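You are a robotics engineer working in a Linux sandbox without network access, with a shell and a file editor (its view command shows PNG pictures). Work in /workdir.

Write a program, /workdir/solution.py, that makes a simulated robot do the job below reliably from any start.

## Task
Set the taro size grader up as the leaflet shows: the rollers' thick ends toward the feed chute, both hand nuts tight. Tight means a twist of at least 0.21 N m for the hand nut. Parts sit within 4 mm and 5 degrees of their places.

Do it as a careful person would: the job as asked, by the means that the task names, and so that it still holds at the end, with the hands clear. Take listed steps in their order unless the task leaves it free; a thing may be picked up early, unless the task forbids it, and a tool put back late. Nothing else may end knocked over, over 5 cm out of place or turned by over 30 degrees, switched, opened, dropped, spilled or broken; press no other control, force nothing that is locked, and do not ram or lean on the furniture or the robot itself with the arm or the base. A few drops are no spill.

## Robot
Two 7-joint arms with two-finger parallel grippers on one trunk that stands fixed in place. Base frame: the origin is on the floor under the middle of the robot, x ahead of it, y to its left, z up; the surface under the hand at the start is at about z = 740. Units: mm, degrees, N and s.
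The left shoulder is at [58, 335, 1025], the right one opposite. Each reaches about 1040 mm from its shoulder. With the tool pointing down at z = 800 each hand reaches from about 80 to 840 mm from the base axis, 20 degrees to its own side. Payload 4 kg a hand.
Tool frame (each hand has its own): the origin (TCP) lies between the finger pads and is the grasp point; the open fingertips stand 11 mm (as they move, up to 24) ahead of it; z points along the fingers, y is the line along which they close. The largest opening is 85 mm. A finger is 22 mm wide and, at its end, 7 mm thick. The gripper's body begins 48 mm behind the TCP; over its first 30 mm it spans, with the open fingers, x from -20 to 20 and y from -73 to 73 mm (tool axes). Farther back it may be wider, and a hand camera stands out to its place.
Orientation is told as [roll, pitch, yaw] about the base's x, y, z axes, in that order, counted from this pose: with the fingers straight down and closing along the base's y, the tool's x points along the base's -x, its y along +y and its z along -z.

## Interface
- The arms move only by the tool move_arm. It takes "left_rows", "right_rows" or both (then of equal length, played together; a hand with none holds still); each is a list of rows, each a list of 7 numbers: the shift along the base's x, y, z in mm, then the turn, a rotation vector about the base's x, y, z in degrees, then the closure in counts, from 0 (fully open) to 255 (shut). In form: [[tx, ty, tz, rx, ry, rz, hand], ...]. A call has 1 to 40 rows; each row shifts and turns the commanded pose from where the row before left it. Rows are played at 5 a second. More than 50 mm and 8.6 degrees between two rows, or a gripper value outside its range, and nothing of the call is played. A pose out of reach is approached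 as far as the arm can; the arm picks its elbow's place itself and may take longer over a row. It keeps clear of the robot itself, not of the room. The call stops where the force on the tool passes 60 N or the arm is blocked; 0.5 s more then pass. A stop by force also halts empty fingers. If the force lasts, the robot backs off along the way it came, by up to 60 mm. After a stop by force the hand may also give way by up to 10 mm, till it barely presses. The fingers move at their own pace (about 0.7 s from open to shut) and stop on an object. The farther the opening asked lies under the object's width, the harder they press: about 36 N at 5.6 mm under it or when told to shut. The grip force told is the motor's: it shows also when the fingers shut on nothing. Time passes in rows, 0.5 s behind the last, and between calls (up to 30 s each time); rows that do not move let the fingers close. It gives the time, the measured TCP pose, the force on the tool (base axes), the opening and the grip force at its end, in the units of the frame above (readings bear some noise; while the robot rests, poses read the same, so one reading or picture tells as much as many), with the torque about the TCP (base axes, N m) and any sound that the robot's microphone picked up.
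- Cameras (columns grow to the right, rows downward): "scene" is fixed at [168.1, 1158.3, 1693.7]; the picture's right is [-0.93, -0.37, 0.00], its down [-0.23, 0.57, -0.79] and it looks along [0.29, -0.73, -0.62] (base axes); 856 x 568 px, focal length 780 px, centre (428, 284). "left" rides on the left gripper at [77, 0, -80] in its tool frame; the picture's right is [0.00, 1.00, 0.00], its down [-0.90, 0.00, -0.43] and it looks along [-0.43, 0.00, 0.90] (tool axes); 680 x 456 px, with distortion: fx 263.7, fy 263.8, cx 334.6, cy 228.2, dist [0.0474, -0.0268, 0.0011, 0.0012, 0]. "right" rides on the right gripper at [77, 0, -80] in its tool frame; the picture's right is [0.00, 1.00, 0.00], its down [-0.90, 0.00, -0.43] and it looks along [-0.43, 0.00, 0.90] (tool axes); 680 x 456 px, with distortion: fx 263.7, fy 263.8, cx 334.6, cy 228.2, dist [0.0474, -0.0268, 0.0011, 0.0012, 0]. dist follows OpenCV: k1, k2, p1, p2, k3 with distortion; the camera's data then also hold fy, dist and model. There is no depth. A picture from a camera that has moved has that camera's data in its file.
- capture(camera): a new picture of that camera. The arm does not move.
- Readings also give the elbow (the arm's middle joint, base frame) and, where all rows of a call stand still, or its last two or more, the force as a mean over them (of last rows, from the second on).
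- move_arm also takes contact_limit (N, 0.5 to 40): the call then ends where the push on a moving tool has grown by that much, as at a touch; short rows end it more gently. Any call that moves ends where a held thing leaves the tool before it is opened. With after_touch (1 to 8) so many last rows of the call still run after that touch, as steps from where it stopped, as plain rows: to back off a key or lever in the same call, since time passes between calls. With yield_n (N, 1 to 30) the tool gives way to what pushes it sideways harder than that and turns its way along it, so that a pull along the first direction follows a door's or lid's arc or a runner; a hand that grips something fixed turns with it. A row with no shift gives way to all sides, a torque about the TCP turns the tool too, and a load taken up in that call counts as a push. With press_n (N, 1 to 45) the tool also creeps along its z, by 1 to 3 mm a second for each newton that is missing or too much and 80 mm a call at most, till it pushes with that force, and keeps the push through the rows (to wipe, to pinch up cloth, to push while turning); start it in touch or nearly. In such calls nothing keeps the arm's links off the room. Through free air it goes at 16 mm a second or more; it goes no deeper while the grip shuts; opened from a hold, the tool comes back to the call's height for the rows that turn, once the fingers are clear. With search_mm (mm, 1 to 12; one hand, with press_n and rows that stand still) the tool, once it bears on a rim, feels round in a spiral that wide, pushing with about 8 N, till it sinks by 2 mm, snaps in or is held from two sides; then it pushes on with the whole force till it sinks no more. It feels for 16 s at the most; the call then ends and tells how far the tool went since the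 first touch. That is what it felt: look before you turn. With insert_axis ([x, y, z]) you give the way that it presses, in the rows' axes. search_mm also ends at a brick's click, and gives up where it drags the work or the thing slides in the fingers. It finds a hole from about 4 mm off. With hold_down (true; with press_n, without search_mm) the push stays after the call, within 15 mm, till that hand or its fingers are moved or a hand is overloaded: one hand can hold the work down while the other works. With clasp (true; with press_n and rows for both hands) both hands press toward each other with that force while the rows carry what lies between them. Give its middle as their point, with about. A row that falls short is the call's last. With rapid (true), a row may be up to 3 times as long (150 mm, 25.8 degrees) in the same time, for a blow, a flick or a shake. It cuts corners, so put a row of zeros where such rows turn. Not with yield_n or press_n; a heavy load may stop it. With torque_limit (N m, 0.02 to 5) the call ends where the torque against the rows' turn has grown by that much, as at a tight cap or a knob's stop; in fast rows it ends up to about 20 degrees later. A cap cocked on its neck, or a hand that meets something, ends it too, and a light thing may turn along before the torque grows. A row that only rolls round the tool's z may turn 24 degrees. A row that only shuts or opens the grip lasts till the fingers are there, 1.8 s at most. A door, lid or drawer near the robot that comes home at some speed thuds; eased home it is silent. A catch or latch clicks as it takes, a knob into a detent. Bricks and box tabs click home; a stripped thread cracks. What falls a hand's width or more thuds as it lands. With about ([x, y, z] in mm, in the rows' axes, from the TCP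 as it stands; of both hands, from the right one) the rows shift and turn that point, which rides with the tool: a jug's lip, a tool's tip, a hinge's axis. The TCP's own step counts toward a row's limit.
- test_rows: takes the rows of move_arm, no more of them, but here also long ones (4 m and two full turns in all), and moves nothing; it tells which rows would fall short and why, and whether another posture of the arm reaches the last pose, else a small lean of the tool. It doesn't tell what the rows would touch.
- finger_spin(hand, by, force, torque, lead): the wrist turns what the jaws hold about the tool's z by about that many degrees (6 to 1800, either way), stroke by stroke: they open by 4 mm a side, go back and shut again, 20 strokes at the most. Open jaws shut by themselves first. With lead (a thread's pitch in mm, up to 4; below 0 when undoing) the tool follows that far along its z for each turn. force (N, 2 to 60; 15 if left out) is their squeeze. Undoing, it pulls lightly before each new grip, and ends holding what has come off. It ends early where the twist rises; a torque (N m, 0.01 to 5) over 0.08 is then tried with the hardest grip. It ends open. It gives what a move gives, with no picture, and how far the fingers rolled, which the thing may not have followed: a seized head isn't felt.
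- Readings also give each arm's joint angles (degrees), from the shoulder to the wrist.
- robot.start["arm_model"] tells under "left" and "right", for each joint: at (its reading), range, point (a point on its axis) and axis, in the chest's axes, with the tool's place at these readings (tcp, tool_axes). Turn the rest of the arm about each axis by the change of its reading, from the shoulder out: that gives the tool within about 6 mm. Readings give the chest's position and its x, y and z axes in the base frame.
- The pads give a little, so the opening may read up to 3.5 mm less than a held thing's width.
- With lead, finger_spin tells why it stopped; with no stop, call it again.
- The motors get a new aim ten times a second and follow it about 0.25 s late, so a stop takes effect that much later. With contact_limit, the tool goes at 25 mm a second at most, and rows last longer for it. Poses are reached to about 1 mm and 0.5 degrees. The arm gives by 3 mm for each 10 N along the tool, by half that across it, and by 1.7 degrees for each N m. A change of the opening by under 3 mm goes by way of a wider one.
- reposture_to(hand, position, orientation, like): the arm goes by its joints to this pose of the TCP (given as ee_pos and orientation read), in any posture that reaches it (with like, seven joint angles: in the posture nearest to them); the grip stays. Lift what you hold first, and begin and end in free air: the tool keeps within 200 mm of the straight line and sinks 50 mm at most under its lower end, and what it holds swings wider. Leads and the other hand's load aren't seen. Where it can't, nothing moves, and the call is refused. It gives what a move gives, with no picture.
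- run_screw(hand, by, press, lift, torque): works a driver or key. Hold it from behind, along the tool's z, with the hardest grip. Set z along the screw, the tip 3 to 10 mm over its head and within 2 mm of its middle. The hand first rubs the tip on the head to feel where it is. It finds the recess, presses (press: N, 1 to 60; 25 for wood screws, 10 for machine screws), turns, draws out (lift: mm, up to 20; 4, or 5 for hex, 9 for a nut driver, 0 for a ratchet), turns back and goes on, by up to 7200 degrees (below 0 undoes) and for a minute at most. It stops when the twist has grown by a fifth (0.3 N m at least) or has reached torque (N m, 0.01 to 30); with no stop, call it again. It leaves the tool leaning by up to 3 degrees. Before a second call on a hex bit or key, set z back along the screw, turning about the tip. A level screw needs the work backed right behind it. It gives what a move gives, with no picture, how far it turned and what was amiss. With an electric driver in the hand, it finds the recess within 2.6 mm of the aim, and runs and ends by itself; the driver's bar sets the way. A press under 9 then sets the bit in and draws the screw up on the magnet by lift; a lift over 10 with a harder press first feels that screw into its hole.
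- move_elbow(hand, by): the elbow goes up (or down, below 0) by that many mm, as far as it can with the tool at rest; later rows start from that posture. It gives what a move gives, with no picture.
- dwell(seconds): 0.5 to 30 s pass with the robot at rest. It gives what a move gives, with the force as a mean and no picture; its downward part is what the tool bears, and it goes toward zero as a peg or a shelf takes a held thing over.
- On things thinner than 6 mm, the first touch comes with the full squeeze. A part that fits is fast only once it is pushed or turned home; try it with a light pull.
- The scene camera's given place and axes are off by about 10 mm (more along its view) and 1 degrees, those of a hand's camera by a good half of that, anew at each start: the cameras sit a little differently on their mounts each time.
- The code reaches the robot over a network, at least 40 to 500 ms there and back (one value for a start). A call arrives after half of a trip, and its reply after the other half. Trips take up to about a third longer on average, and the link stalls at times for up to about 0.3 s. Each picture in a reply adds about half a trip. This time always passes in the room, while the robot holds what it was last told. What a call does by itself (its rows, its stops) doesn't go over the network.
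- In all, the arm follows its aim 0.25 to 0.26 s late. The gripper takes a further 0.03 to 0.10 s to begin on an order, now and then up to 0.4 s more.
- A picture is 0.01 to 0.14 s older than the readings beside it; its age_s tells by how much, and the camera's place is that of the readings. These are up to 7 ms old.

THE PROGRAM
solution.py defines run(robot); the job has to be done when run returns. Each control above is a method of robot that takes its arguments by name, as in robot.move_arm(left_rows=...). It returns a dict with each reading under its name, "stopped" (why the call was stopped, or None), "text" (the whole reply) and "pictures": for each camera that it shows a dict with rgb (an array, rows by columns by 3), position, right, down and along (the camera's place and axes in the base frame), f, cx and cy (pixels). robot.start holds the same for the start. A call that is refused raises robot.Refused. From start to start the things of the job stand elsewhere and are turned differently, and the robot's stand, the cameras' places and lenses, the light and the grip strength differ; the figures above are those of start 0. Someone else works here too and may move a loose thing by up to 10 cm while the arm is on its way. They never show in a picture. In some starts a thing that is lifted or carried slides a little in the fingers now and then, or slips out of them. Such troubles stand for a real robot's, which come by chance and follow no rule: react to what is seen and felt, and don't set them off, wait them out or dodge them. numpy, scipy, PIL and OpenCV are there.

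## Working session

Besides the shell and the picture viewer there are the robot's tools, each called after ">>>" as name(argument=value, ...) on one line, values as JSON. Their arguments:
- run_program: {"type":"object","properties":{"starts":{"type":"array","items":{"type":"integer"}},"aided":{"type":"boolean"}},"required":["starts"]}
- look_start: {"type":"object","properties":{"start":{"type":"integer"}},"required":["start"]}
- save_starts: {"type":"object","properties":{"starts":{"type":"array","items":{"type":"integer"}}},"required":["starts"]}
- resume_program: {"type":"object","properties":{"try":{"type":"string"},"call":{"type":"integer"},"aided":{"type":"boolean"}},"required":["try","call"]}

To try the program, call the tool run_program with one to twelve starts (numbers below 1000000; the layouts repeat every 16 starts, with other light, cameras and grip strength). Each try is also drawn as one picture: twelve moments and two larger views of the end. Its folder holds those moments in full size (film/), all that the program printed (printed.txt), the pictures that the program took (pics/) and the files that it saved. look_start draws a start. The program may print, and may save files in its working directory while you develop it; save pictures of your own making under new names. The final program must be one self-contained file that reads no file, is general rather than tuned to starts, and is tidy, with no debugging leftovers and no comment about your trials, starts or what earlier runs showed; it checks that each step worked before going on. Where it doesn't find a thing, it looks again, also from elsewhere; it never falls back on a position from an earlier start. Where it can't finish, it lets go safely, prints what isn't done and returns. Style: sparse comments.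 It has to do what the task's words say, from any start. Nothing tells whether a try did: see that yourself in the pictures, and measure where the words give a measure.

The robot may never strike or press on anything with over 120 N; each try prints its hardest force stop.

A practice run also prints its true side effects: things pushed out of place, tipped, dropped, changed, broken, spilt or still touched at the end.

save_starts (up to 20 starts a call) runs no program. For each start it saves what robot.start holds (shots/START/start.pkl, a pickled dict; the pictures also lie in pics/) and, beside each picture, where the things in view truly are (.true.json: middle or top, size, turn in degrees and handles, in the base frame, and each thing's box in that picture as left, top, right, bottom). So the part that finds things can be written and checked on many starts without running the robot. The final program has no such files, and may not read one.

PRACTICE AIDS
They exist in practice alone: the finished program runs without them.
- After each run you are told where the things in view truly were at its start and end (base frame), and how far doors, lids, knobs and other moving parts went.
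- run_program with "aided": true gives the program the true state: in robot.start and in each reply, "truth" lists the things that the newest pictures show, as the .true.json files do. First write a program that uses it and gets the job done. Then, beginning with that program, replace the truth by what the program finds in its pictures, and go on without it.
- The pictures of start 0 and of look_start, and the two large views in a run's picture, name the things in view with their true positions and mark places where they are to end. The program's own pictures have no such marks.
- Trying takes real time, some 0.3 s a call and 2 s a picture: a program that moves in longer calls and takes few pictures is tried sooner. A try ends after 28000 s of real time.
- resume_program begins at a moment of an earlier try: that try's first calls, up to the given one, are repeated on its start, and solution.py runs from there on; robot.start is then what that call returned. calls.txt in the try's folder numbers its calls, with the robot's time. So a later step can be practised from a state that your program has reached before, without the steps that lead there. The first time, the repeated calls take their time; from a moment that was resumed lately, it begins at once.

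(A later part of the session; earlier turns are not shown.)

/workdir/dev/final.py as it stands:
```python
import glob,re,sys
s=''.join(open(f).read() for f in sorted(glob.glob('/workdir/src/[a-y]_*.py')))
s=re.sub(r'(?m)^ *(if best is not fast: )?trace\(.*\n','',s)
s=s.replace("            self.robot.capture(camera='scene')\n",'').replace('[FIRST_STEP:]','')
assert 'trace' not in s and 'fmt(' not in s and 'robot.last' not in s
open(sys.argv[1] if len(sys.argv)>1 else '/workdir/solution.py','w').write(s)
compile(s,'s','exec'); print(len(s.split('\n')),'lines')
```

>>> run_program(starts=[83,80,85,90])

```text
start 83: the program ran to its end; ended at 493 s after 209 calls; force stops 0; side effects: none; picture: runs/028_start83/film.png
truly, at the start (base frame, mm): green grade cup middle [625.0, -270.0, 768.0], turned -115.0 degrees; yellow grade cup middle [460.0, -391.0, 768.0], turned -119.0 degrees; orange grade cup middle [768.0, -429.0, 768.0], turned 49.0 degrees; red grade cup middle [419.0, -207.0, 768.0], turned -9.0 degrees; stepped roller middle [477.0, 67.0, 770.0], turned -91.0 degrees; keeper bar middle [513.0, 338.0, 745.0], turned 79.0 degrees; stepped roller middle [549.0, 66.0, 770.0], turned -91.0 degrees; keeper bar middle [565.0, 454.0, 745.0], turned 132.0 degrees; feed chute middle [718.0, 414.0, 766.0], turned -143.0 degrees; hand nut middle [383.0, 173.0, 749.0], turned 172.0 degrees; hand nut middle [876.0, 246.0, 749.0], turned 77.0 degrees; roller rest middle [512.0, 66.0, 756.0], turned -91.0 degrees
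truly, at the end (base frame, mm): green grade cup middle [695.0, 151.0, 774.0], turned -89.0 degrees; yellow grade cup middle [695.0, 68.0, 774.0], turned -90.0 degrees; orange grade cup middle [694.0, -17.0, 774.0], turned 89.0 degrees; red grade cup middle [694.0, -102.0, 774.0], turned -91.0 degrees; stepped roller middle [477.0, 67.0, 770.0], turned -91.0 degrees; keeper bar middle [513.0, 338.0, 745.0], turned 79.0 degrees; stepped roller middle [549.0, 66.0, 770.0], turned -91.0 degrees; keeper bar middle [565.0, 454.0, 745.0], turned 132.0 degrees; feed chute middle [718.0, 414.0, 766.0], turned -143.0 degrees; hand nut middle [383.0, 173.0, 749.0], turned 172.0 degrees; hand nut middle [876.0, 246.0, 749.0], turned 77.0 degrees; roller rest middle [512.0, 66.0, 756.0], turned -91.0 degrees
to the wall: None
staged orange cup [ 741.94 -477.31  768.  ] gap -6.35597390361979 call 70
setback: things are not where they were
True

start 80: the program ran to its end; ended at 418 s after 192 calls; force stops 0; side effects: none; picture: runs/028_start80/film.png
truly, at the start (base frame, mm): green grade cup middle [775.0, -267.0, 768.0], turned -150.0 degrees; yellow grade cup middle [556.0, -425.0, 768.0], turned 127.0 degrees; orange grade cup middle [795.0, -439.0, 768.0], turned -19.0 degrees; red grade cup middle [581.0, -242.0, 768.0], turned 68.0 degrees; stepped roller middle [484.0, 42.0, 770.0], turned -87.0 degrees; keeper bar middle [393.0, 346.0, 745.0], turned 72.0 degrees; stepped roller middle [556.0, 46.0, 770.0], turned -87.0 degrees; keeper bar middle [643.0, 522.0, 745.0], turned 64.0 degrees; feed chute middle [688.0, 381.0, 766.0], turned -159.0 degrees; hand nut middle [355.0, 126.0, 749.0], turned -1.0 degrees; hand nut middle [405.0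, 20.0, 749.0], turned 142.0 degrees; roller rest middle [519.0, 44.0, 756.0], turned -87.0 degrees
truly, at the end (base frame, mm): green grade cup middle [694.0, 152.0, 774.0], turned -90.0 degrees; yellow grade cup middle [695.0, 67.0, 774.0], turned -90.0 degrees; orange grade cup middle [695.0, -18.0, 774.0], turned -91.0 degrees; red grade cup middle [694.0, -102.0, 774.0], turned -91.0 degrees; stepped roller middle [484.0, 42.0, 770.0], turned -87.0 degrees; keeper bar middle [393.0, 346.0, 745.0], turned 72.0 degrees; stepped roller middle [556.0, 46.0, 770.0], turned -87.0 degrees; keeper bar middle [643.0, 522.0, 745.0], turned 64.0 degrees; feed chute middle [688.0, 381.0, 766.0], turned -159.0 degrees; hand nut middle [355.0, 126.0, 749.0], turned -1.0 degrees; hand nut middle [405.0, 20.0, 749.0], turned 142.0 degrees
to the wall: None
staged orange cup [ 428.25 -478.9   768.  ] gap -7.382782272385249 call 69
True

start 85: the program ran to its end; ended at 482 s after 206 calls; force stops 0; side effects: none; picture: runs/028_start85/film.png
truly, at the start (base frame, mm): green grade cup middle [757.0, -254.0, 768.0], turned 170.0 degrees; yellow grade cup middle [564.0, -435.0, 768.0], turned -31.0 degrees; orange grade cup middle [887.0, -402.0, 768.0], turned -89.0 degrees; red grade cup middle [504.0, -232.0, 768.0], turned -171.0 degrees; stepped roller middle [476.0, 83.0, 770.0], turned -91.0 degrees; keeper bar middle [483.0, 477.0, 745.0], turned -126.0 degrees; stepped roller middle [548.0, 82.0, 770.0], turned -91.0 degrees; keeper bar middle [412.0, 337.0, 745.0], turned -75.0 degrees; feed chute middle [724.0, 489.0, 766.0], turned -29.0 degrees; hand nut middle [614.0, 336.0, 749.0], turned 63.0 degrees; hand nut middle [366.0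, -36.0, 749.0], turned -12.0 degrees; roller rest middle [512.0, 82.0, 756.0], turned -91.0 degrees
truly, at the end (base frame, mm): green grade cup middle [695.0, 152.0, 774.0], turned -89.0 degrees; yellow grade cup middle [695.0, 68.0, 774.0], turned 90.0 degrees; orange grade cup middle [694.0, -18.0, 774.0], turned -90.0 degrees; red grade cup middle [694.0, -103.0, 774.0], turned 89.0 degrees; stepped roller middle [476.0, 83.0, 770.0], turned -91.0 degrees; keeper bar middle [483.0, 477.0, 745.0], turned -126.0 degrees; stepped roller middle [548.0, 82.0, 770.0], turned -91.0 degrees; keeper bar middle [412.0, 337.0, 745.0], turned -75.0 degrees; feed chute middle [724.0, 489.0, 766.0], turned -29.0 degrees; hand nut middle [614.0, 336.0, 749.0], turned 63.0 degrees; hand nut middle [366.0, -36.0, 749.0], turned -12.0 degrees; roller rest middle [512.0, 82.0, 756.0], turned -91.0 degrees
to the wall: None
staged yellow cup [ 371.39 -476.13  768.  ] gap -6.95424073314443 call 71
True

start 90: the program ran to its end; ended at 411 s after 212 calls; force stops 0; side effects: none; picture: runs/028_start90/film.png
truly, at the start (base frame, mm): green grade cup middle [757.0, -364.0, 768.0], turned -99.0 degrees; yellow grade cup middle [529.0, -518.0, 768.0], turned -17.0 degrees; orange grade cup middle [811.0, -514.0, 768.0], turned 123.0 degrees; red grade cup middle [474.0, -360.0, 768.0], turned 43.0 degrees; stepped roller middle [463.0, 14.0, 770.0], turned -100.0 degrees; keeper bar middle [743.0, 323.0, 745.0], turned 174.0 degrees; stepped roller middle [534.0, 2.0, 770.0], turned -100.0 degrees; keeper bar middle [511.0, 332.0, 745.0], turned -88.0 degrees; feed chute middle [552.0, 430.0, 766.0], turned 75.0 degrees; hand nut middle [397.0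, 263.0, 749.0], turned 17.0 degrees; hand nut middle [653.0, 255.0, 749.0], turned -147.0 degrees; roller rest middle [497.0, 8.0, 756.0], turned -100.0 degrees
truly, at the end (base frame, mm): yellow grade cup middle [695.0, -33.0, 774.0], turned 90.0 degrees; orange grade cup middle [695.0, -117.0, 774.0], turned 90.0 degrees; red grade cup middle [694.0, -203.0, 774.0], turned 90.0 degrees; stepped roller middle [463.0, 14.0, 770.0], turned -100.0 degrees; keeper bar middle [743.0, 323.0, 745.0], turned 174.0 degrees; stepped roller middle [534.0, 2.0, 770.0], turned -100.0 degrees; keeper bar middle [511.0, 332.0, 745.0], turned -88.0 degrees; feed chute middle [552.0, 430.0, 766.0], turned 75.0 degrees; hand nut middle [397.0, 263.0, 749.0], turned 17.0 degrees; hand nut middle [653.0, 255.0, 749.0], turned -147.0 degrees
setback: stopped in row 7 (right hand): the held thing left the tool
to the wall: None
staged orange cup [ 734.16 -604.57  768.  ] gap -7.6601202134893045 call 92
True
```

```bash
cd /workdir; for r in 83 80 85 90; do ls runs/028_start$r/pics | grep scene | tr '\n' ' '; echo; grep -E "PLAN|SETBACK|\*" runs/028_start$r/trace.txt | cut -c1-220; done; grep -n "def find_bench" -A32 src/d_search.py; grep -n WALL src/b_models.py; cat dev/mont.py; ls runs/025_start83; cat runs/025_start83/printed.txt
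```

```text
000_scene.json 000_scene.png 092_scene.json 092_scene.png 108_scene.json 108_scene.png 
[82 t=170 cpu=18] PLAN red cup right seat (381,-202,795 y-99 l7,-1) -> (692,-65,801 y-179 l0,-7) 22
[84 t=183 cpu=19] SETBACK things are not where they were
[95 t=207 cpu=29] PLAN red cup right seat (381,-202,795 y-99 l7,-1) -> (692,-65,801 y-179 l0,-7) 22
[120 t=275 cpu=31] PLAN orange cup right seat (698,-438,795 y-131 l0,0) -> (637,-17,801 y-89 l0,0) 22
[146 t=333 cpu=34] PLAN yellow cup right seat (409,-364,795 y-119 l6,-3) -> (637,65,801 y-89 l7,0) 22
[179 t=411 cpu=38] PLAN green cup right seat (570,-252,794 y65 l27,-12) -> (637,146,800 y90 l29,0) 22
000_scene.json 000_scene.png 090_scene.json 090_scene.png 
[78 t=154 cpu=19] PLAN red cup right seat (632,-266,795 y67 l13,-5) -> (636,-99,801 y-89 l-14,0) 22
[105 t=221 cpu=22] PLAN orange cup right seat (379,-446,795 y-123 l0,0) -> (636,-17,801 y-89 l0,0) 22
[132 t=281 cpu=25] PLAN yellow cup right seat (601,-389,795 y126 l-6,-4) -> (636,65,801 y-89 l7,0) 22
[158 t=338 cpu=28] PLAN green cup right seat (741,-220,794 y-150 l14,-26) -> (636,146,800 y-89 l29,0) 22
000_scene.json 000_scene.png 093_scene.json 093_scene.png 
[81 t=171 cpu=20] PLAN red cup right seat (467,-239,795 y-80 l7,1) -> (692,-66,801 y-179 l0,-7) 22
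[105 t=231 cpu=22] PLAN orange cup right seat (880,-366,794 y-178 l0,-29) -> (688,18,800 y-179 l0,-29) 22
[130 t=288 cpu=24] PLAN yellow cup right seat (336,-430,795 y-143 l4,-6) -> (637,65,801 y-89 l7,0) 22
[153 t=342 cpu=29] PLAN green cup right stage (720,-247,795 y79 l0,0) -> (487,-210,795 y89 l0,0) 22
[170 t=386 cpu=32] PLAN green cup left seat (522,-152,795 y0 l0,-14) -> (637,148,801 y90 l14,0) 22
000_scene.json 000_scene.png 069_scene.json 069_scene.png 115_scene.json 115_scene.png 
[55 t=99 cpu=12]    * move_arm {} stopped in row 7 (right hand): the held thing left the tool; the commanded pose is now the measured one
[55 t=99 cpu=12] SETBACK stopped in row 7 (right hand): the held thing left the tool; the commanded pose is now the measured one
[103 t=181 cpu=25] PLAN red cup right seat (501,-335,795 y132 l0,0) -> (693,-164,801 y-179 l0,0) 22
[130 t=242 cpu=27] PLAN orange cup right seat (677,-598,794 y-90 l-22,0) -> (636,-112,800 y-89 l-22,0) 22
[151 t=287 cpu=30] PLAN yellow cup right seat (547,-453,795 y163 l0,0) -> (636,-32,801 y-89 l0,0) 22
[176 t=335 cpu=33] PLAN green cup right seat (699,-358,795 y81 l14,-2) -> (636,49,801 y90 l14,0) 22
59:def find_bench(views, grader, blockers):
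60-    """The bench's extent in the grader's frame, from the dark lines along its edges."""
61-    plane, total, seen = map_plane(grader, 0), 0, 0
62-    for view in views:
63-        weight = view.flatten(view.unhidden(blockers), plane, MAP)
64-        total, seen = total + weight * view.flatten(view.rgb.mean(2), plane, MAP), seen + weight
65-    light = np.ma.masked_where(seen < 0.9, total / np.maximum(seen, 0.9))
66-    limits = np.zeros((2, 2))
67-    for axis, side in itertools.product((0, 1), (0, 1)):
68-        order = slice(None, None, 2 * side - 1)
69-        lines = (light if axis else light.T)[order]
70-        place = (map_plane(np.eye(4), 0)[axis, 3] + CELL * np.arange(MAP[axis]))[order]
71-        middle = lines[:, lines.shape[1] // 4:lines.shape[1] * 5 // 6]
72-        fall = np.ma.median(middle[:-3] - middle[3:], axis=1).filled(0)
73-        fall *= (place[:-3] * (2 * side - 1) > 310) & (middle[3:].count(1) > 60)
74-        limits[side, axis] = place[1 + np.argmax(fall > 0.6 * fall.max())]
75-    return limits
76-
77-
78-def colour_contrast(model, pose, views, blockers):
79-    """By how much the model's colour is commoner within its outline than just outside it."""
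80-    sums, counts = np.zeros(2), np.zeros(2)
81-    for view in views:
82-        eye, like = view.pose()[:3, 3], view.likeness(model.colour_name)
83-        body = view.silhouette([s for s in model.solids if s.colour], pose)
84-        ring = cv2.dilate(body, np.ones((17, 17))) - cv2.dilate(body, np.ones((5, 5)))
85-        ring = ring * view.unhidden([(m, T) for m, T in blockers if m.colour_name == model.colour_name])
86-        rows, columns = np.nonzero(body * view.clear())
87-        pixels = np.c_[columns, rows][::1 + len(rows) // 300]
88-        corners = carry(pose, model.frame[::3])
89-        nearest = corners[norm(pixels[:, None] - view.project(corners), axis=2).argmin(1)]
90-        points = eye + view.rays(pixels) * (norm(nearest - eye, axis=1, keepdims=True) - min(model.high - model.low))
91-        pixels = pixels[~hidden(blockers, points, eye)]
89:WALL = Model([box(0, 500, -2000, 2000, 0, 1500, drawn=False)])
import sys
from PIL import Image, ImageDraw
def mont(files,out,cols=2,scale=1.0,rot=False):
    ims=[Image.open(f).convert('RGB') for f in files]
    if rot: ims=[i.rotate(180) for i in ims]
    w=int(max(i.width for i in ims)*scale); h=int(max(i.height for i in ims)*scale)
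    W=Image.new('RGB',(w*cols,h*((len(ims)+cols-1)//cols)))
    for k,(i,f) in enumerate(zip(ims,files)):
        i=i.resize((int(i.width*scale),int(i.height*scale)),Image.LANCZOS)
        ImageDraw.Draw(i).text((4,4),'/'.join(f.split('/')[-3:]),fill=(255,255,0))
        W.paste(i,((k%cols)*w,(k//cols)*h))
    W.save(out)
if __name__=='__main__':
    mont(sys.argv[5:],sys.argv[1],int(sys.argv[2]),float(sys.argv[3]),sys.argv[4]=='r')
calls.txt
film.png
printed.txt
solution.py
setback: things are not where they were
setback: things are not where they were
setback: no grasp reaches it
setback: no grasp reaches it
setback: no grasp reaches it
setback: no grasp reaches it
Not done: yellow cup, roller, roller, keeper bar, keeper bar, hand nut, hand nut, feed chute
```

```bash
cd /workdir; ls runs/028_start83/pics | grep -E "^09[0-2]"; python3 dev/mont.py /tmp/a.png 2 1.0 n runs/028_start83/pics/091_right.png runs/028_start83/pics/092_scene.png runs/028_start80/pics/089_right.png runs/028_start80/pics/090_scene.png runs/028_start90/pics/114_right.png runs/028_start90/pics/115_scene.png
```

```text
091_right.json
091_right.png
092_scene.json
092_scene.png
```

View /tmp/a.png

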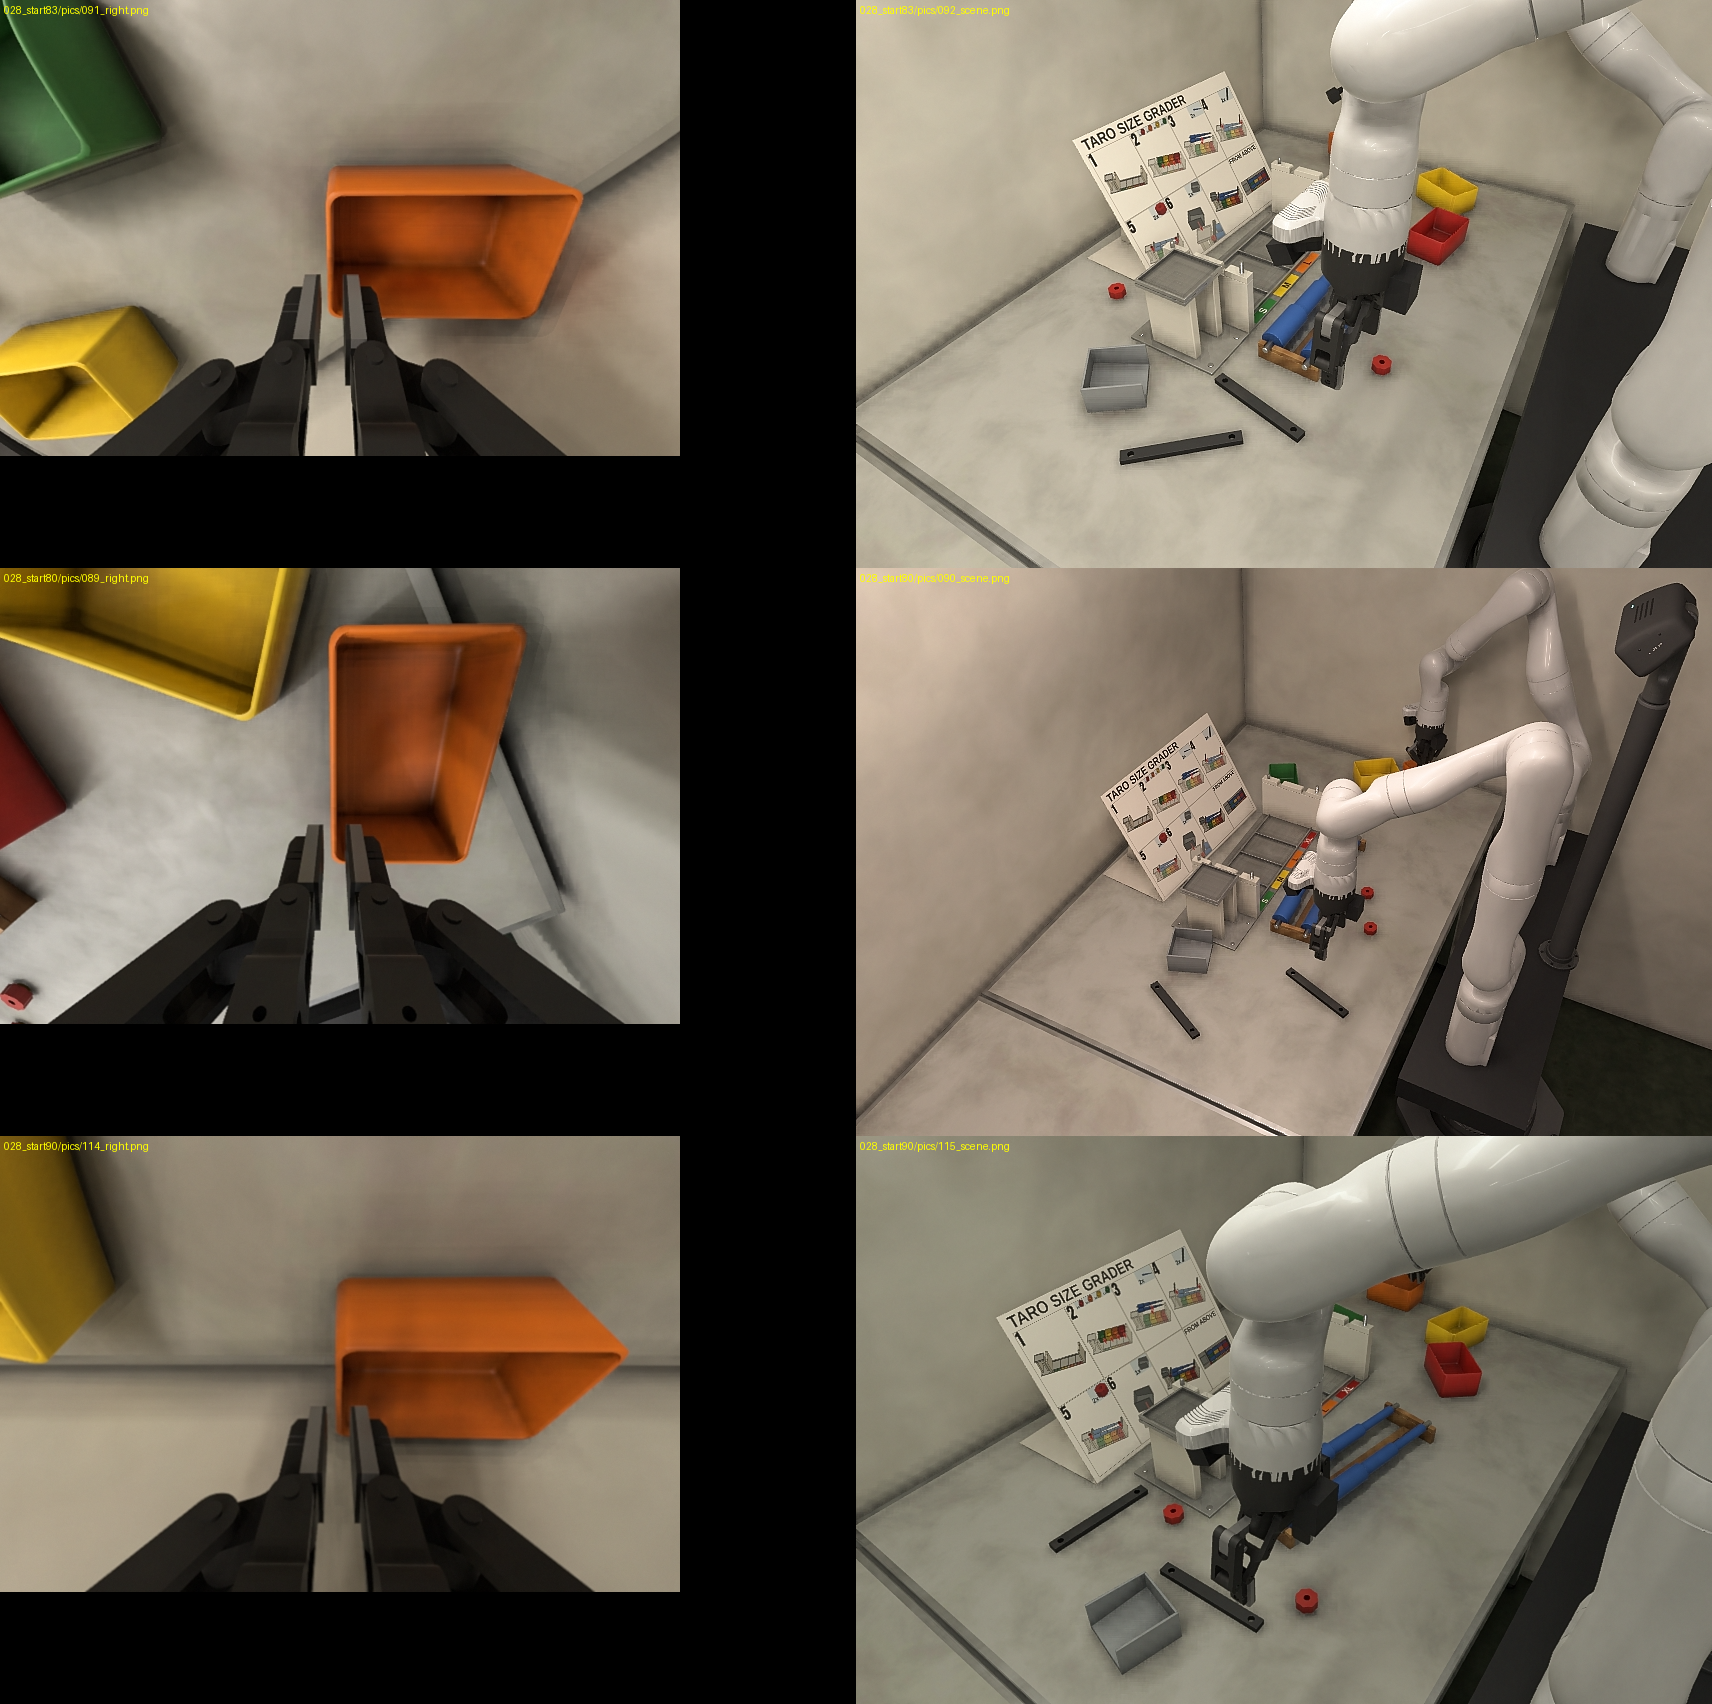

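```bash
cd /workdir; python3 dev/final.py; cmp solution.py /tmp/final_027.py && echo same; cp solution.py /workdir/dev/final_027.txt
```

```text
2074 lines
same
```

>>> run_program(starts=[98,104,106,107,109,110,111,112,113,115,116,117])

```text
start 98: the program ran to its end; ended at 1264 s after 447 calls; force stops 0; side effects: none; picture: runs/029_start98/film.png
truly, at the start (base frame, mm): green grade cup middle [631.0, -232.0, 768.0], turned -108.0 degrees; yellow grade cup middle [480.0, -384.0, 768.0], turned -5.0 degrees; orange grade cup middle [762.0, -304.0, 768.0], turned 8.0 degrees; red grade cup middle [376.0, -151.0, 768.0], turned -163.0 degrees; stepped roller middle [484.0, 45.0, 770.0], turned -90.0 degrees; keeper bar middle [554.0, 411.0, 745.0], turned -85.0 degrees; stepped roller middle [556.0, 45.0, 770.0], turned -90.0 degrees; keeper bar middle [387.0, 69.0, 745.0], turned -158.0 degrees; feed chute middle [858.0, 389.0, 766.0], turned -139.0 degrees; hand nut middle [568.0, 338.0, 749.0], turned -172.0 degrees; hand nut middle [432.0, 425.0, 749.0], turned 79.0 degrees; roller rest middle [519.0, 45.0, 756.0], turned -90.0 degrees
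truly, at the end (base frame, mm): green grade cup middle [694.0, 152.0, 774.0], turned -90.0 degrees; yellow grade cup middle [694.0, 68.0, 774.0], turned 90.0 degrees; orange grade cup middle [695.0, -17.0, 774.0], turned 90.0 degrees; red grade cup middle [694.0, -103.0, 774.0], turned 90.0 degrees; stepped roller middle [729.0, 25.0, 858.0], turned -90.0 degrees; keeper bar middle [694.0, 204.0, 870.0], turned -90.0 degrees; stepped roller middle [659.0, 25.0, 858.0], turned -90.0 degrees; keeper bar middle [694.0, -154.0, 870.0], turned 90.0 degrees; feed chute middle [695.0, 273.0, 903.0], turned -90.0 degrees; hand nut middle [624.0, -154.0, 884.0], turned 79.0 degrees; hand nut middle [624.0, 204.0, 884.0], turned 87.0 degrees
The grader is set up.

start 104: the program ran to its end; ended at 1672 s after 551 calls; force stops 0; side effects: none; picture: runs/029_start104/film.png
truly, at the start (base frame, mm): green grade cup middle [732.0, -238.0, 768.0], turned -112.0 degrees; yellow grade cup middle [555.0, -426.0, 768.0], turned 168.0 degrees; orange grade cup middle [720.0, -393.0, 768.0], turned 33.0 degrees; red grade cup middle [464.0, -260.0, 768.0], turned -103.0 degrees; stepped roller middle [483.0, 50.0, 770.0], turned -92.0 degrees; keeper bar middle [346.0, 205.0, 745.0], turned -131.0 degrees; stepped roller middle [555.0, 48.0, 770.0], turned -92.0 degrees; keeper bar middle [431.0, 369.0, 745.0], turned -118.0 degrees; feed chute middle [704.0, 390.0, 766.0], turned 86.0 degrees; hand nut middle [396.0, 103.0, 749.0], turned 97.0 degrees; hand nut middle [487.0, 486.0, 749.0], turned -86.0 degrees; roller rest middle [518.0, 49.0, 756.0], turned -92.0 degrees
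truly, at the end (base frame, mm): green grade cup middle [695.0, 151.0, 774.0], turned -90.0 degrees; yellow grade cup middle [694.0, 68.0, 774.0], turned -90.0 degrees; orange grade cup middle [694.0, -16.0, 774.0], turned 90.0 degrees; red grade cup middle [694.0, -102.0, 774.0], turned -90.0 degrees; stepped roller middle [729.0, 24.0, 858.0], turned -90.0 degrees; keeper bar middle [694.0, -154.0, 870.0], turned 90.0 degrees; stepped roller middle [659.0, 24.0, 858.0], turned -90.0 degrees; keeper bar middle [694.0, 205.0, 870.0], turned -90.0 degrees; feed chute middle [694.0, 274.0, 903.0], turned -90.0 degrees; hand nut middle [624.0, -154.0, 884.0], turned -37.0 degrees; hand nut middle [624.0, 204.0, 884.0], turned 144.0 degrees
setback: stopped in row 7 (right hand): the force on the tool changed by as much as was asked
setback: stopped in row 8 (right hand): the held thing left the tool
setback: stopped in row 7 (left hand): the held thing left the tool
setback: stopped in row 7 (left hand): the force on the tool changed by as much as was asked
setback: there is nowhere to put it
setback: stopped in row 7 (right hand): the held thing left the tool
The grader is set up.

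start 106: the program ran to its end; ended at 1339 s after 488 calls; force stops 0; side effects: none; picture: runs/029_start106/film.png
truly, at the start (base frame, mm): green grade cup middle [757.0, -365.0, 768.0], turned -99.0 degrees; yellow grade cup middle [529.0, -518.0, 768.0], turned -17.0 degrees; orange grade cup middle [811.0, -514.0, 768.0], turned 123.0 degrees; red grade cup middle [474.0, -360.0, 768.0], turned 43.0 degrees; stepped roller middle [463.0, 14.0, 770.0], turned -100.0 degrees; keeper bar middle [743.0, 322.0, 745.0], turned 174.0 degrees; stepped roller middle [534.0, 2.0, 770.0], turned -100.0 degrees; keeper bar middle [511.0, 332.0, 745.0], turned -88.0 degrees; feed chute middle [552.0, 430.0, 766.0], turned 75.0 degrees; hand nut middle [398.0, 263.0, 749.0], turned 17.0 degrees; hand nut middle [653.0, 254.0, 749.0], turned -147.0 degrees; roller rest middle [497.0, 8.0, 756.0], turned -100.0 degrees
truly, at the end (base frame, mm): green grade cup middle [695.0, 52.0, 774.0], turned -90.0 degrees; yellow grade cup middle [695.0, -33.0, 774.0], turned 90.0 degrees; orange grade cup middle [695.0, -117.0, 774.0], turned 90.0 degrees; red grade cup middle [694.0, -202.0, 774.0], turned 90.0 degrees; stepped roller middle [729.0, -76.0, 858.0], turned -90.0 degrees; keeper bar middle [694.0, -254.0, 870.0], turned -90.0 degrees; stepped roller middle [659.0, -77.0, 858.0], turned -90.0 degrees; keeper bar middle [695.0, 104.0, 870.0], turned -90.0 degrees; feed chute middle [694.0, 173.0, 903.0], turned -90.0 degrees; hand nut middle [624.0, 104.0, 884.0], turned 64.0 degrees; hand nut middle [624.0, -254.0, 884.0], turned -147.0 degrees
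setback: things are not where they were
The grader is set up.

start 107: the program ran to its end; ended at 1181 s after 394 calls; force stops 0; side effects: none; picture: runs/029_start107/film.png
truly, at the start (base frame, mm): green grade cup middle [802.0, -389.0, 768.0], turned -95.0 degrees; yellow grade cup middle [614.0, -534.0, 768.0], turned 101.0 degrees; orange grade cup middle [555.0, -409.0, 768.0], turned -104.0 degrees; red grade cup middle [390.0, -359.0, 768.0], turned -162.0 degrees; stepped roller middle [470.0, -39.0, 770.0], turned -86.0 degrees; keeper bar middle [475.0, 209.0, 745.0], turned 104.0 degrees; stepped roller middle [542.0, -34.0, 770.0], turned -86.0 degrees; keeper bar middle [628.0, 320.0, 745.0], turned -158.0 degrees; feed chute middle [754.0, 351.0, 766.0], turned -118.0 degrees; hand nut middle [356.0, -9.0, 749.0], turned -33.0 degrees; hand nut middle [457.0, 357.0, 749.0], turned -129.0 degrees; roller rest middle [505.0, -37.0, 756.0], turned -86.0 degrees
truly, at the end (base frame, mm): green grade cup middle [696.0, 52.0, 774.0], turned -90.0 degrees; yellow grade cup middle [694.0, -32.0, 774.0], turned -90.0 degrees; orange grade cup middle [695.0, -117.0, 774.0], turned 90.0 degrees; red grade cup middle [694.0, -203.0, 774.0], turned -90.0 degrees; stepped roller middle [660.0, -77.0, 858.0], turned -90.0 degrees; keeper bar middle [693.0, -254.0, 870.0], turned 90.0 degrees; stepped roller middle [729.0, -76.0, 858.0], turned -90.0 degrees; keeper bar middle [694.0, 105.0, 870.0], turned -90.0 degrees; feed chute middle [694.0, 172.0, 903.0], turned -90.0 degrees; hand nut middle [624.0, -254.0, 884.0], turned 160.0 degrees; hand nut middle [624.0, 104.0, 884.0], turned -126.0 degrees
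The grader is set up.

start 109: the program ran to its end; ended at 1237 s after 423 calls; force stops 0; side effects: none; picture: runs/029_start109/film.png
truly, at the start (base frame, mm): green grade cup middle [673.0, -339.0, 768.0], turned -70.0 degrees; yellow grade cup middle [494.0, -490.0, 768.0], turned -30.0 degrees; orange grade cup middle [714.0, -502.0, 768.0], turned -98.0 degrees; red grade cup middle [425.0, -328.0, 768.0], turned 179.0 degrees; stepped roller middle [482.0, -53.0, 770.0], turned -89.0 degrees; keeper bar middle [651.0, 286.0, 745.0], turned 69.0 degrees; stepped roller middle [554.0, -51.0, 770.0], turned -89.0 degrees; keeper bar middle [343.0, 222.0, 745.0], turned 84.0 degrees; feed chute middle [635.0, 457.0, 766.0], turned 179.0 degrees; hand nut middle [376.0, 16.0, 749.0], turned -89.0 degrees; hand nut middle [522.0, 391.0, 749.0], turned -14.0 degrees; roller rest middle [517.0, -52.0, 756.0], turned -89.0 degrees
truly, at the end (base frame, mm): green grade cup middle [695.0, 52.0, 774.0], turned -90.0 degrees; yellow grade cup middle [694.0, -32.0, 774.0], turned 90.0 degrees; orange grade cup middle [695.0, -117.0, 774.0], turned -90.0 degrees; red grade cup middle [694.0, -203.0, 774.0], turned -90.0 degrees; stepped roller middle [659.0, -76.0, 858.0], turned -90.0 degrees; keeper bar middle [694.0, 104.0, 870.0], turned 90.0 degrees; stepped roller middle [729.0, -77.0, 858.0], turned -90.0 degrees; keeper bar middle [694.0, -254.0, 870.0], turned -90.0 degrees; feed chute middle [694.0, 172.0, 903.0], turned -90.0 degrees; hand nut middle [624.0, -254.0, 884.0], turned 133.0 degrees; hand nut middle [624.0, 104.0, 884.0], turned 23.0 degrees
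The grader is set up.

start 110: the program ran to its end; ended at 1413 s after 413 calls; force stops 0; side effects: none; picture: runs/029_start110/film.png
truly, at the start (base frame, mm): green grade cup middle [602.0, -255.0, 768.0], turned -92.0 degrees; yellow grade cup middle [453.0, -432.0, 768.0], turned 41.0 degrees; orange grade cup middle [696.0, -400.0, 768.0], turned -63.0 degrees; red grade cup middle [360.0, -202.0, 768.0], turned 94.0 degrees; stepped roller middle [465.0, 66.0, 770.0], turned -85.0 degrees; keeper bar middle [382.0, 347.0, 745.0], turned 76.0 degrees; stepped roller middle [537.0, 73.0, 770.0], turned -85.0 degrees; keeper bar middle [552.0, 405.0, 745.0], turned -154.0 degrees; feed chute middle [727.0, 397.0, 766.0], turned 170.0 degrees; hand nut middle [732.0, 532.0, 749.0], turned 68.0 degrees; hand nut middle [788.0, 119.0, 750.0], turned 149.0 degrees; roller rest middle [500.0, 69.0, 756.0], turned -85.0 degrees
truly, at the end (base frame, mm): green grade cup middle [695.0, 151.0, 774.0], turned -90.0 degrees; yellow grade cup middle [695.0, 68.0, 774.0], turned 90.0 degrees; orange grade cup middle [694.0, -18.0, 774.0], turned -90.0 degrees; red grade cup middle [694.0, -101.0, 774.0], turned 90.0 degrees; stepped roller middle [659.0, 25.0, 858.0], turned -90.0 degrees; stepped roller middle [729.0, 24.0, 858.0], turned -90.0 degrees; keeper bar middle [694.0, 204.0, 870.0], turned -90.0 degrees; feed chute middle [694.0, 273.0, 903.0], turned -90.0 degrees; hand nut middle [624.0, 204.0, 884.0], turned -89.0 degrees; hand nut middle [624.0, -154.0, 884.0], turned -59.0 degrees; roller rest middle [500.0, 69.0, 756.0], turned -85.0 degrees
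The grader is set up.

start 111: the program ran to its end; ended at 1409 s after 479 calls; force stops 0; side effects: none; picture: runs/029_start111/film.png
truly, at the start (base frame, mm): green grade cup middle [733.0, -356.0, 768.0], turned -122.0 degrees; yellow grade cup middle [548.0, -531.0, 768.0], turned 150.0 degrees; orange grade cup middle [694.0, -556.0, 768.0], turned 94.0 degrees; red grade cup middle [512.0, -335.0, 768.0], turned -112.0 degrees; stepped roller middle [475.0, -49.0, 770.0], turned -87.0 degrees; keeper bar middle [470.0, 396.0, 745.0], turned 69.0 degrees; stepped roller middle [547.0, -45.0, 770.0], turned -87.0 degrees; keeper bar middle [500.0, 216.0, 745.0], turned -74.0 degrees; feed chute middle [830.0, 290.0, 766.0], turned 75.0 degrees; hand nut middle [468.0, 313.0, 749.0], turned 134.0 degrees; hand nut middle [398.0, 34.0, 749.0], turned -53.0 degrees; roller rest middle [510.0, -47.0, 756.0], turned -87.0 degrees
truly, at the end (base frame, mm): green grade cup middle [695.0, 51.0, 774.0], turned -90.0 degrees; yellow grade cup middle [695.0, -32.0, 774.0], turned -90.0 degrees; orange grade cup middle [696.0, -118.0, 774.0], turned 90.0 degrees; red grade cup middle [694.0, -203.0, 774.0], turned -90.0 degrees; stepped roller middle [660.0, -76.0, 858.0], turned -90.0 degrees; keeper bar middle [694.0, 104.0, 870.0], turned -90.0 degrees; stepped roller middle [729.0, -77.0, 858.0], turned -90.0 degrees; keeper bar middle [695.0, -254.0, 870.0], turned -90.0 degrees; feed chute middle [694.0, 173.0, 903.0], turned -90.0 degrees; hand nut middle [624.0, 104.0, 884.0], turned -173.0 degrees; hand nut middle [624.0, -254.0, 884.0], turned 166.0 degrees
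setback: things are not where they were
setback: stopped in row 7 (left hand): the held thing left the tool
The grader is set up.

start 112: the program ran to its end; ended at 1309 s after 469 calls; force stops 0; side effects: none; picture: runs/029_start112/film.png
truly, at the start (base frame, mm): green grade cup middle [775.0, -267.0, 768.0], turned -150.0 degrees; yellow grade cup middle [556.0, -425.0, 768.0], turned 127.0 degrees; orange grade cup middle [795.0, -439.0, 768.0], turned -19.0 degrees; red grade cup middle [581.0, -242.0, 768.0], turned 68.0 degrees; stepped roller middle [484.0, 42.0, 770.0], turned -87.0 degrees; keeper bar middle [393.0, 346.0, 745.0], turned 72.0 degrees; stepped roller middle [556.0, 46.0, 770.0], turned -87.0 degrees; keeper bar middle [643.0, 522.0, 745.0], turned 64.0 degrees; feed chute middle [688.0, 381.0, 766.0], turned -159.0 degrees; hand nut middle [355.0, 126.0, 749.0], turned -1.0 degrees; hand nut middle [405.0, 20.0, 749.0], turned 142.0 degrees; roller rest middle [519.0, 44.0, 756.0], turned -87.0 degrees
truly, at the end (base frame, mm): green grade cup middle [694.0, 152.0, 774.0], turned -90.0 degrees; yellow grade cup middle [695.0, 68.0, 774.0], turned -90.0 degrees; orange grade cup middle [695.0, -17.0, 774.0], turned 90.0 degrees; red grade cup middle [694.0, -102.0, 774.0], turned -91.0 degrees; stepped roller middle [659.0, 23.0, 858.0], turned -90.0 degrees; keeper bar middle [694.0, 204.0, 870.0], turned 90.0 degrees; stepped roller middle [729.0, 23.0, 858.0], turned -90.0 degrees; keeper bar middle [695.0, -154.0, 870.0], turned 90.0 degrees; feed chute middle [694.0, 273.0, 903.0], turned -90.0 degrees; hand nut middle [624.0, 204.0, 884.0], turned 42.0 degrees; hand nut middle [624.0,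 -154.0, 884.0], turned 177.0 degrees
setback: stopped in row 5 (left hand): the force on the tool changed by as much as was asked
setback: there is nowhere to put it
The grader is set up.

start 113: the program ran to its end; ended at 1360 s after 440 calls; force stops 0; side effects: none; picture: runs/029_start113/film.png
truly, at the start (base frame, mm): green grade cup middle [696.0, -228.0, 768.0], turned -94.0 degrees; yellow grade cup middle [528.0, -379.0, 768.0], turned 2.0 degrees; orange grade cup middle [705.0, -372.0, 768.0], turned -152.0 degrees; red grade cup middle [465.0, -238.0, 768.0], turned 87.0 degrees; stepped roller middle [477.0, 27.0, 770.0], turned -94.0 degrees; keeper bar middle [520.0, 343.0, 745.0], turned 113.0 degrees; stepped roller middle [549.0, 21.0, 770.0], turned -94.0 degrees; keeper bar middle [689.0, 549.0, 745.0], turned -6.0 degrees; feed chute middle [479.0, 475.0, 766.0], turned 24.0 degrees; hand nut middle [773.0, 366.0, 749.0], turned -63.0 degrees; hand nut middle [873.0, 377.0, 749.0], turned -27.0 degrees; roller rest middle [512.0, 24.0, 756.0], turned -94.0 degrees
truly, at the end (base frame, mm): green grade cup middle [695.0, 152.0, 774.0], turned -89.0 degrees; yellow grade cup middle [694.0, 68.0, 774.0], turned 90.0 degrees; orange grade cup middle [695.0, -17.0, 774.0], turned -90.0 degrees; red grade cup middle [694.0, -102.0, 774.0], turned 90.0 degrees; stepped roller middle [660.0, 25.0, 858.0], turned -90.0 degrees; keeper bar middle [695.0, 204.0, 870.0], turned 90.0 degrees; stepped roller middle [729.0, 24.0, 858.0], turned -90.0 degrees; keeper bar middle [695.0, -153.0, 870.0], turned -90.0 degrees; feed chute middle [695.0, 273.0, 903.0], turned -90.0 degrees; hand nut middle [624.0, -154.0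, 884.0], turned -137.0 degrees; hand nut middle [624.0, 204.0, 884.0], turned 176.0 degrees
The grader is set up.

start 115: the program ran to its end; ended at 1363 s after 429 calls; force stops 0; side effects: none; picture: runs/029_start115/film.png
truly, at the start (base frame, mm): green grade cup middle [625.0, -270.0, 768.0], turned -115.0 degrees; yellow grade cup middle [460.0, -391.0, 768.0], turned -119.0 degrees; orange grade cup middle [768.0, -429.0, 768.0], turned 49.0 degrees; red grade cup middle [419.0, -207.0, 768.0], turned -9.0 degrees; stepped roller middle [477.0, 67.0, 770.0], turned -91.0 degrees; keeper bar middle [513.0, 338.0, 745.0], turned 79.0 degrees; stepped roller middle [549.0, 66.0, 770.0], turned -91.0 degrees; keeper bar middle [565.0, 454.0, 745.0], turned 132.0 degrees; feed chute middle [718.0, 414.0, 766.0], turned -143.0 degrees; hand nut middle [383.0, 173.0, 749.0], turned 172.0 degrees; hand nut middle [876.0, 246.0, 749.0], turned 77.0 degrees; roller rest middle [512.0, 66.0, 756.0], turned -91.0 degrees
truly, at the end (base frame, mm): green grade cup middle [695.0, 152.0, 774.0], turned -90.0 degrees; yellow grade cup middle [695.0, 68.0, 774.0], turned -90.0 degrees; orange grade cup middle [694.0, -18.0, 774.0], turned 89.0 degrees; red grade cup middle [693.0, -103.0, 774.0], turned -90.0 degrees; stepped roller middle [728.0, 25.0, 858.0], turned -90.0 degrees; keeper bar middle [693.0, 205.0, 870.0], turned 90.0 degrees; stepped roller middle [660.0, 24.0, 858.0], turned -90.0 degrees; keeper bar middle [693.0, -154.0, 870.0], turned -90.0 degrees; feed chute middle [694.0, 273.0, 903.0], turned -90.0 degrees; hand nut middle [624.0, 204.0, 884.0], turned -138.0 degrees; hand nut middle [624.0, -154.0, 884.0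], turned 11.0 degrees; roller rest middle [512.0, 66.0, 756.0], turned -91.0 degrees
setback: things are not where they were
The grader is set up.

start 116: the program ran to its end; ended at 1232 s after 379 calls; force stops 0; side effects: none; picture: runs/029_start116/film.png
truly, at the start (base frame, mm): green grade cup middle [691.0, -261.0, 768.0], turned -57.0 degrees; yellow grade cup middle [375.0, -325.0, 768.0], turned 16.0 degrees; orange grade cup middle [764.0, -421.0, 768.0], turned 159.0 degrees; red grade cup middle [548.0, -280.0, 768.0], turned 7.0 degrees; stepped roller middle [469.0, 72.0, 770.0], turned -87.0 degrees; keeper bar middle [459.0, 441.0, 745.0], turned -46.0 degrees; stepped roller middle [541.0, 76.0, 770.0], turned -87.0 degrees; keeper bar middle [683.0, 508.0, 745.0], turned -82.0 degrees; feed chute middle [637.0, 380.0, 766.0], turned -120.0 degrees; hand nut middle [471.0, 341.0, 749.0], turned 88.0 degrees; hand nut middle [397.0, 212.0, 749.0], turned 148.0 degrees; roller rest middle [504.0, 74.0, 756.0], turned -87.0 degrees
truly, at the end (base frame, mm): green grade cup middle [695.0, 152.0, 774.0], turned -90.0 degrees; yellow grade cup middle [694.0, 67.0, 774.0], turned -90.0 degrees; orange grade cup middle [694.0, -17.0, 774.0], turned -90.0 degrees; red grade cup middle [694.0, -103.0, 774.0], turned -90.0 degrees; stepped roller middle [659.0, 25.0, 858.0], turned -90.0 degrees; keeper bar middle [694.0, -155.0, 870.0], turned 90.0 degrees; stepped roller middle [728.0, 24.0, 858.0], turned -90.0 degrees; keeper bar middle [694.0, 204.0, 870.0], turned -90.0 degrees; feed chute middle [695.0, 273.0, 903.0], turned -90.0 degrees; hand nut middle [624.0, 204.0, 884.0], turned 156.0 degrees; hand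 nut middle [624.0, -154.0, 884.0], turned 174.0 degrees; roller rest middle [504.0, 74.0, 756.0], turned -87.0 degrees
The grader is set up.

start 117: the program ran to its end; ended at 1546 s after 531 calls; force stops 0; side effects: none; picture: runs/029_start117/film.png
truly, at the start (base frame, mm): green grade cup middle [757.0, -254.0, 768.0], turned 170.0 degrees; yellow grade cup middle [564.0, -435.0, 768.0], turned -31.0 degrees; orange grade cup middle [887.0, -402.0, 768.0], turned -89.0 degrees; red grade cup middle [505.0, -231.0, 768.0], turned -171.0 degrees; stepped roller middle [476.0, 83.0, 770.0], turned -91.0 degrees; keeper bar middle [483.0, 477.0, 745.0], turned -126.0 degrees; stepped roller middle [548.0, 82.0, 770.0], turned -91.0 degrees; keeper bar middle [412.0, 337.0, 745.0], turned -75.0 degrees; feed chute middle [724.0, 489.0, 766.0], turned -29.0 degrees; hand nut middle [613.0, 336.0, 749.0], turned 63.0 degrees; hand nut middle [366.0, -36.0, 749.0], turned -12.0 degrees; roller rest middle [512.0, 83.0, 756.0], turned -91.0 degrees
truly, at the end (base frame, mm): green grade cup middle [695.0, 153.0, 774.0], turned 90.0 degrees; yellow grade cup middle [694.0, 67.0, 774.0], turned 90.0 degrees; orange grade cup middle [694.0, -18.0, 774.0], turned -90.0 degrees; red grade cup middle [694.0, -103.0, 774.0], turned 90.0 degrees; stepped roller middle [659.0, 24.0, 858.0], turned -90.0 degrees; keeper bar middle [694.0, 205.0, 870.0], turned -90.0 degrees; stepped roller middle [729.0, 23.0, 858.0], turned -90.0 degrees; keeper bar middle [694.0, -154.0, 870.0], turned 90.0 degrees; feed chute middle [693.0, 274.0, 903.0], turned -90.0 degrees; hand nut middle [624.0, -154.0, 884.0], turned -34.0 degrees; hand nut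 middle [624.0, 204.0, 884.0], turned 43.0 degrees; roller rest middle [511.0, 83.0, 756.0], turned -91.0 degrees
setback: stopped in row 7 (left hand): the held thing left the tool
setback: stopped in row 7 (left hand): the held thing left the tool
setback: it has left the fingers
The grader is set up.
```

```bash
cd /workdir; cat dev/near.py; head -5 runs/029_start112/calls.txt | cut -c1-250; for r in 104 112; do echo == $r; grep -n -i -E "stop|left the" runs/029_start$r/calls.txt | cut -c1-250; done; python3 dev/near.py 029_start110:694,-154,870
```

```text
# the last pictures of a run that have a given point in view
import sys,glob,json,cv2,numpy as np
rows=[]
for a in sys.argv[1:]:
    r,p=a.split(':'); p=np.array(list(map(float,p.split(',')))); got=[]
    for f in sorted(glob.glob(f'/workdir/runs/{r}/pics/*.png'),key=lambda p:int(p.split('/')[-1].split('_')[0])):
        if 'scene' in f: continue
        j=json.load(open(f[:-3]+'json')); d=p-j['position']; z=d@j['along']
        u,v=j['cx']+j['f']*(d@j['right'])/z,j['cy']+j['f']*(d@j['down'])/z
        if z>0 and 15<u<665 and 15<v<330: got.append(f)
    row=[cv2.resize(cv2.imread(f),(510,342),interpolation=cv2.INTER_AREA) for f in got[-3:]]
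    for im,f in zip(row,got[-3:]): cv2.putText(im,r+' '+f.split('/')[-1],(5,20),0,.6,(0,255,255),2)
    rows.append(np.hstack(row)); print(r,'last picture',sorted(glob.glob(f'/workdir/runs/{r}/pics/*.png'))[-1])
cv2.imwrite('/tmp/a.png',np.vstack(rows))
1 1.2 s move_arm
2 2.5 s move_elbow
3 4.2 s move_elbow
4 6.4 s move_arm
5 8.6 s move_arm
== 104
== 112
029_start110 last picture /workdir/runs/029_start110/pics/470_left.png
```

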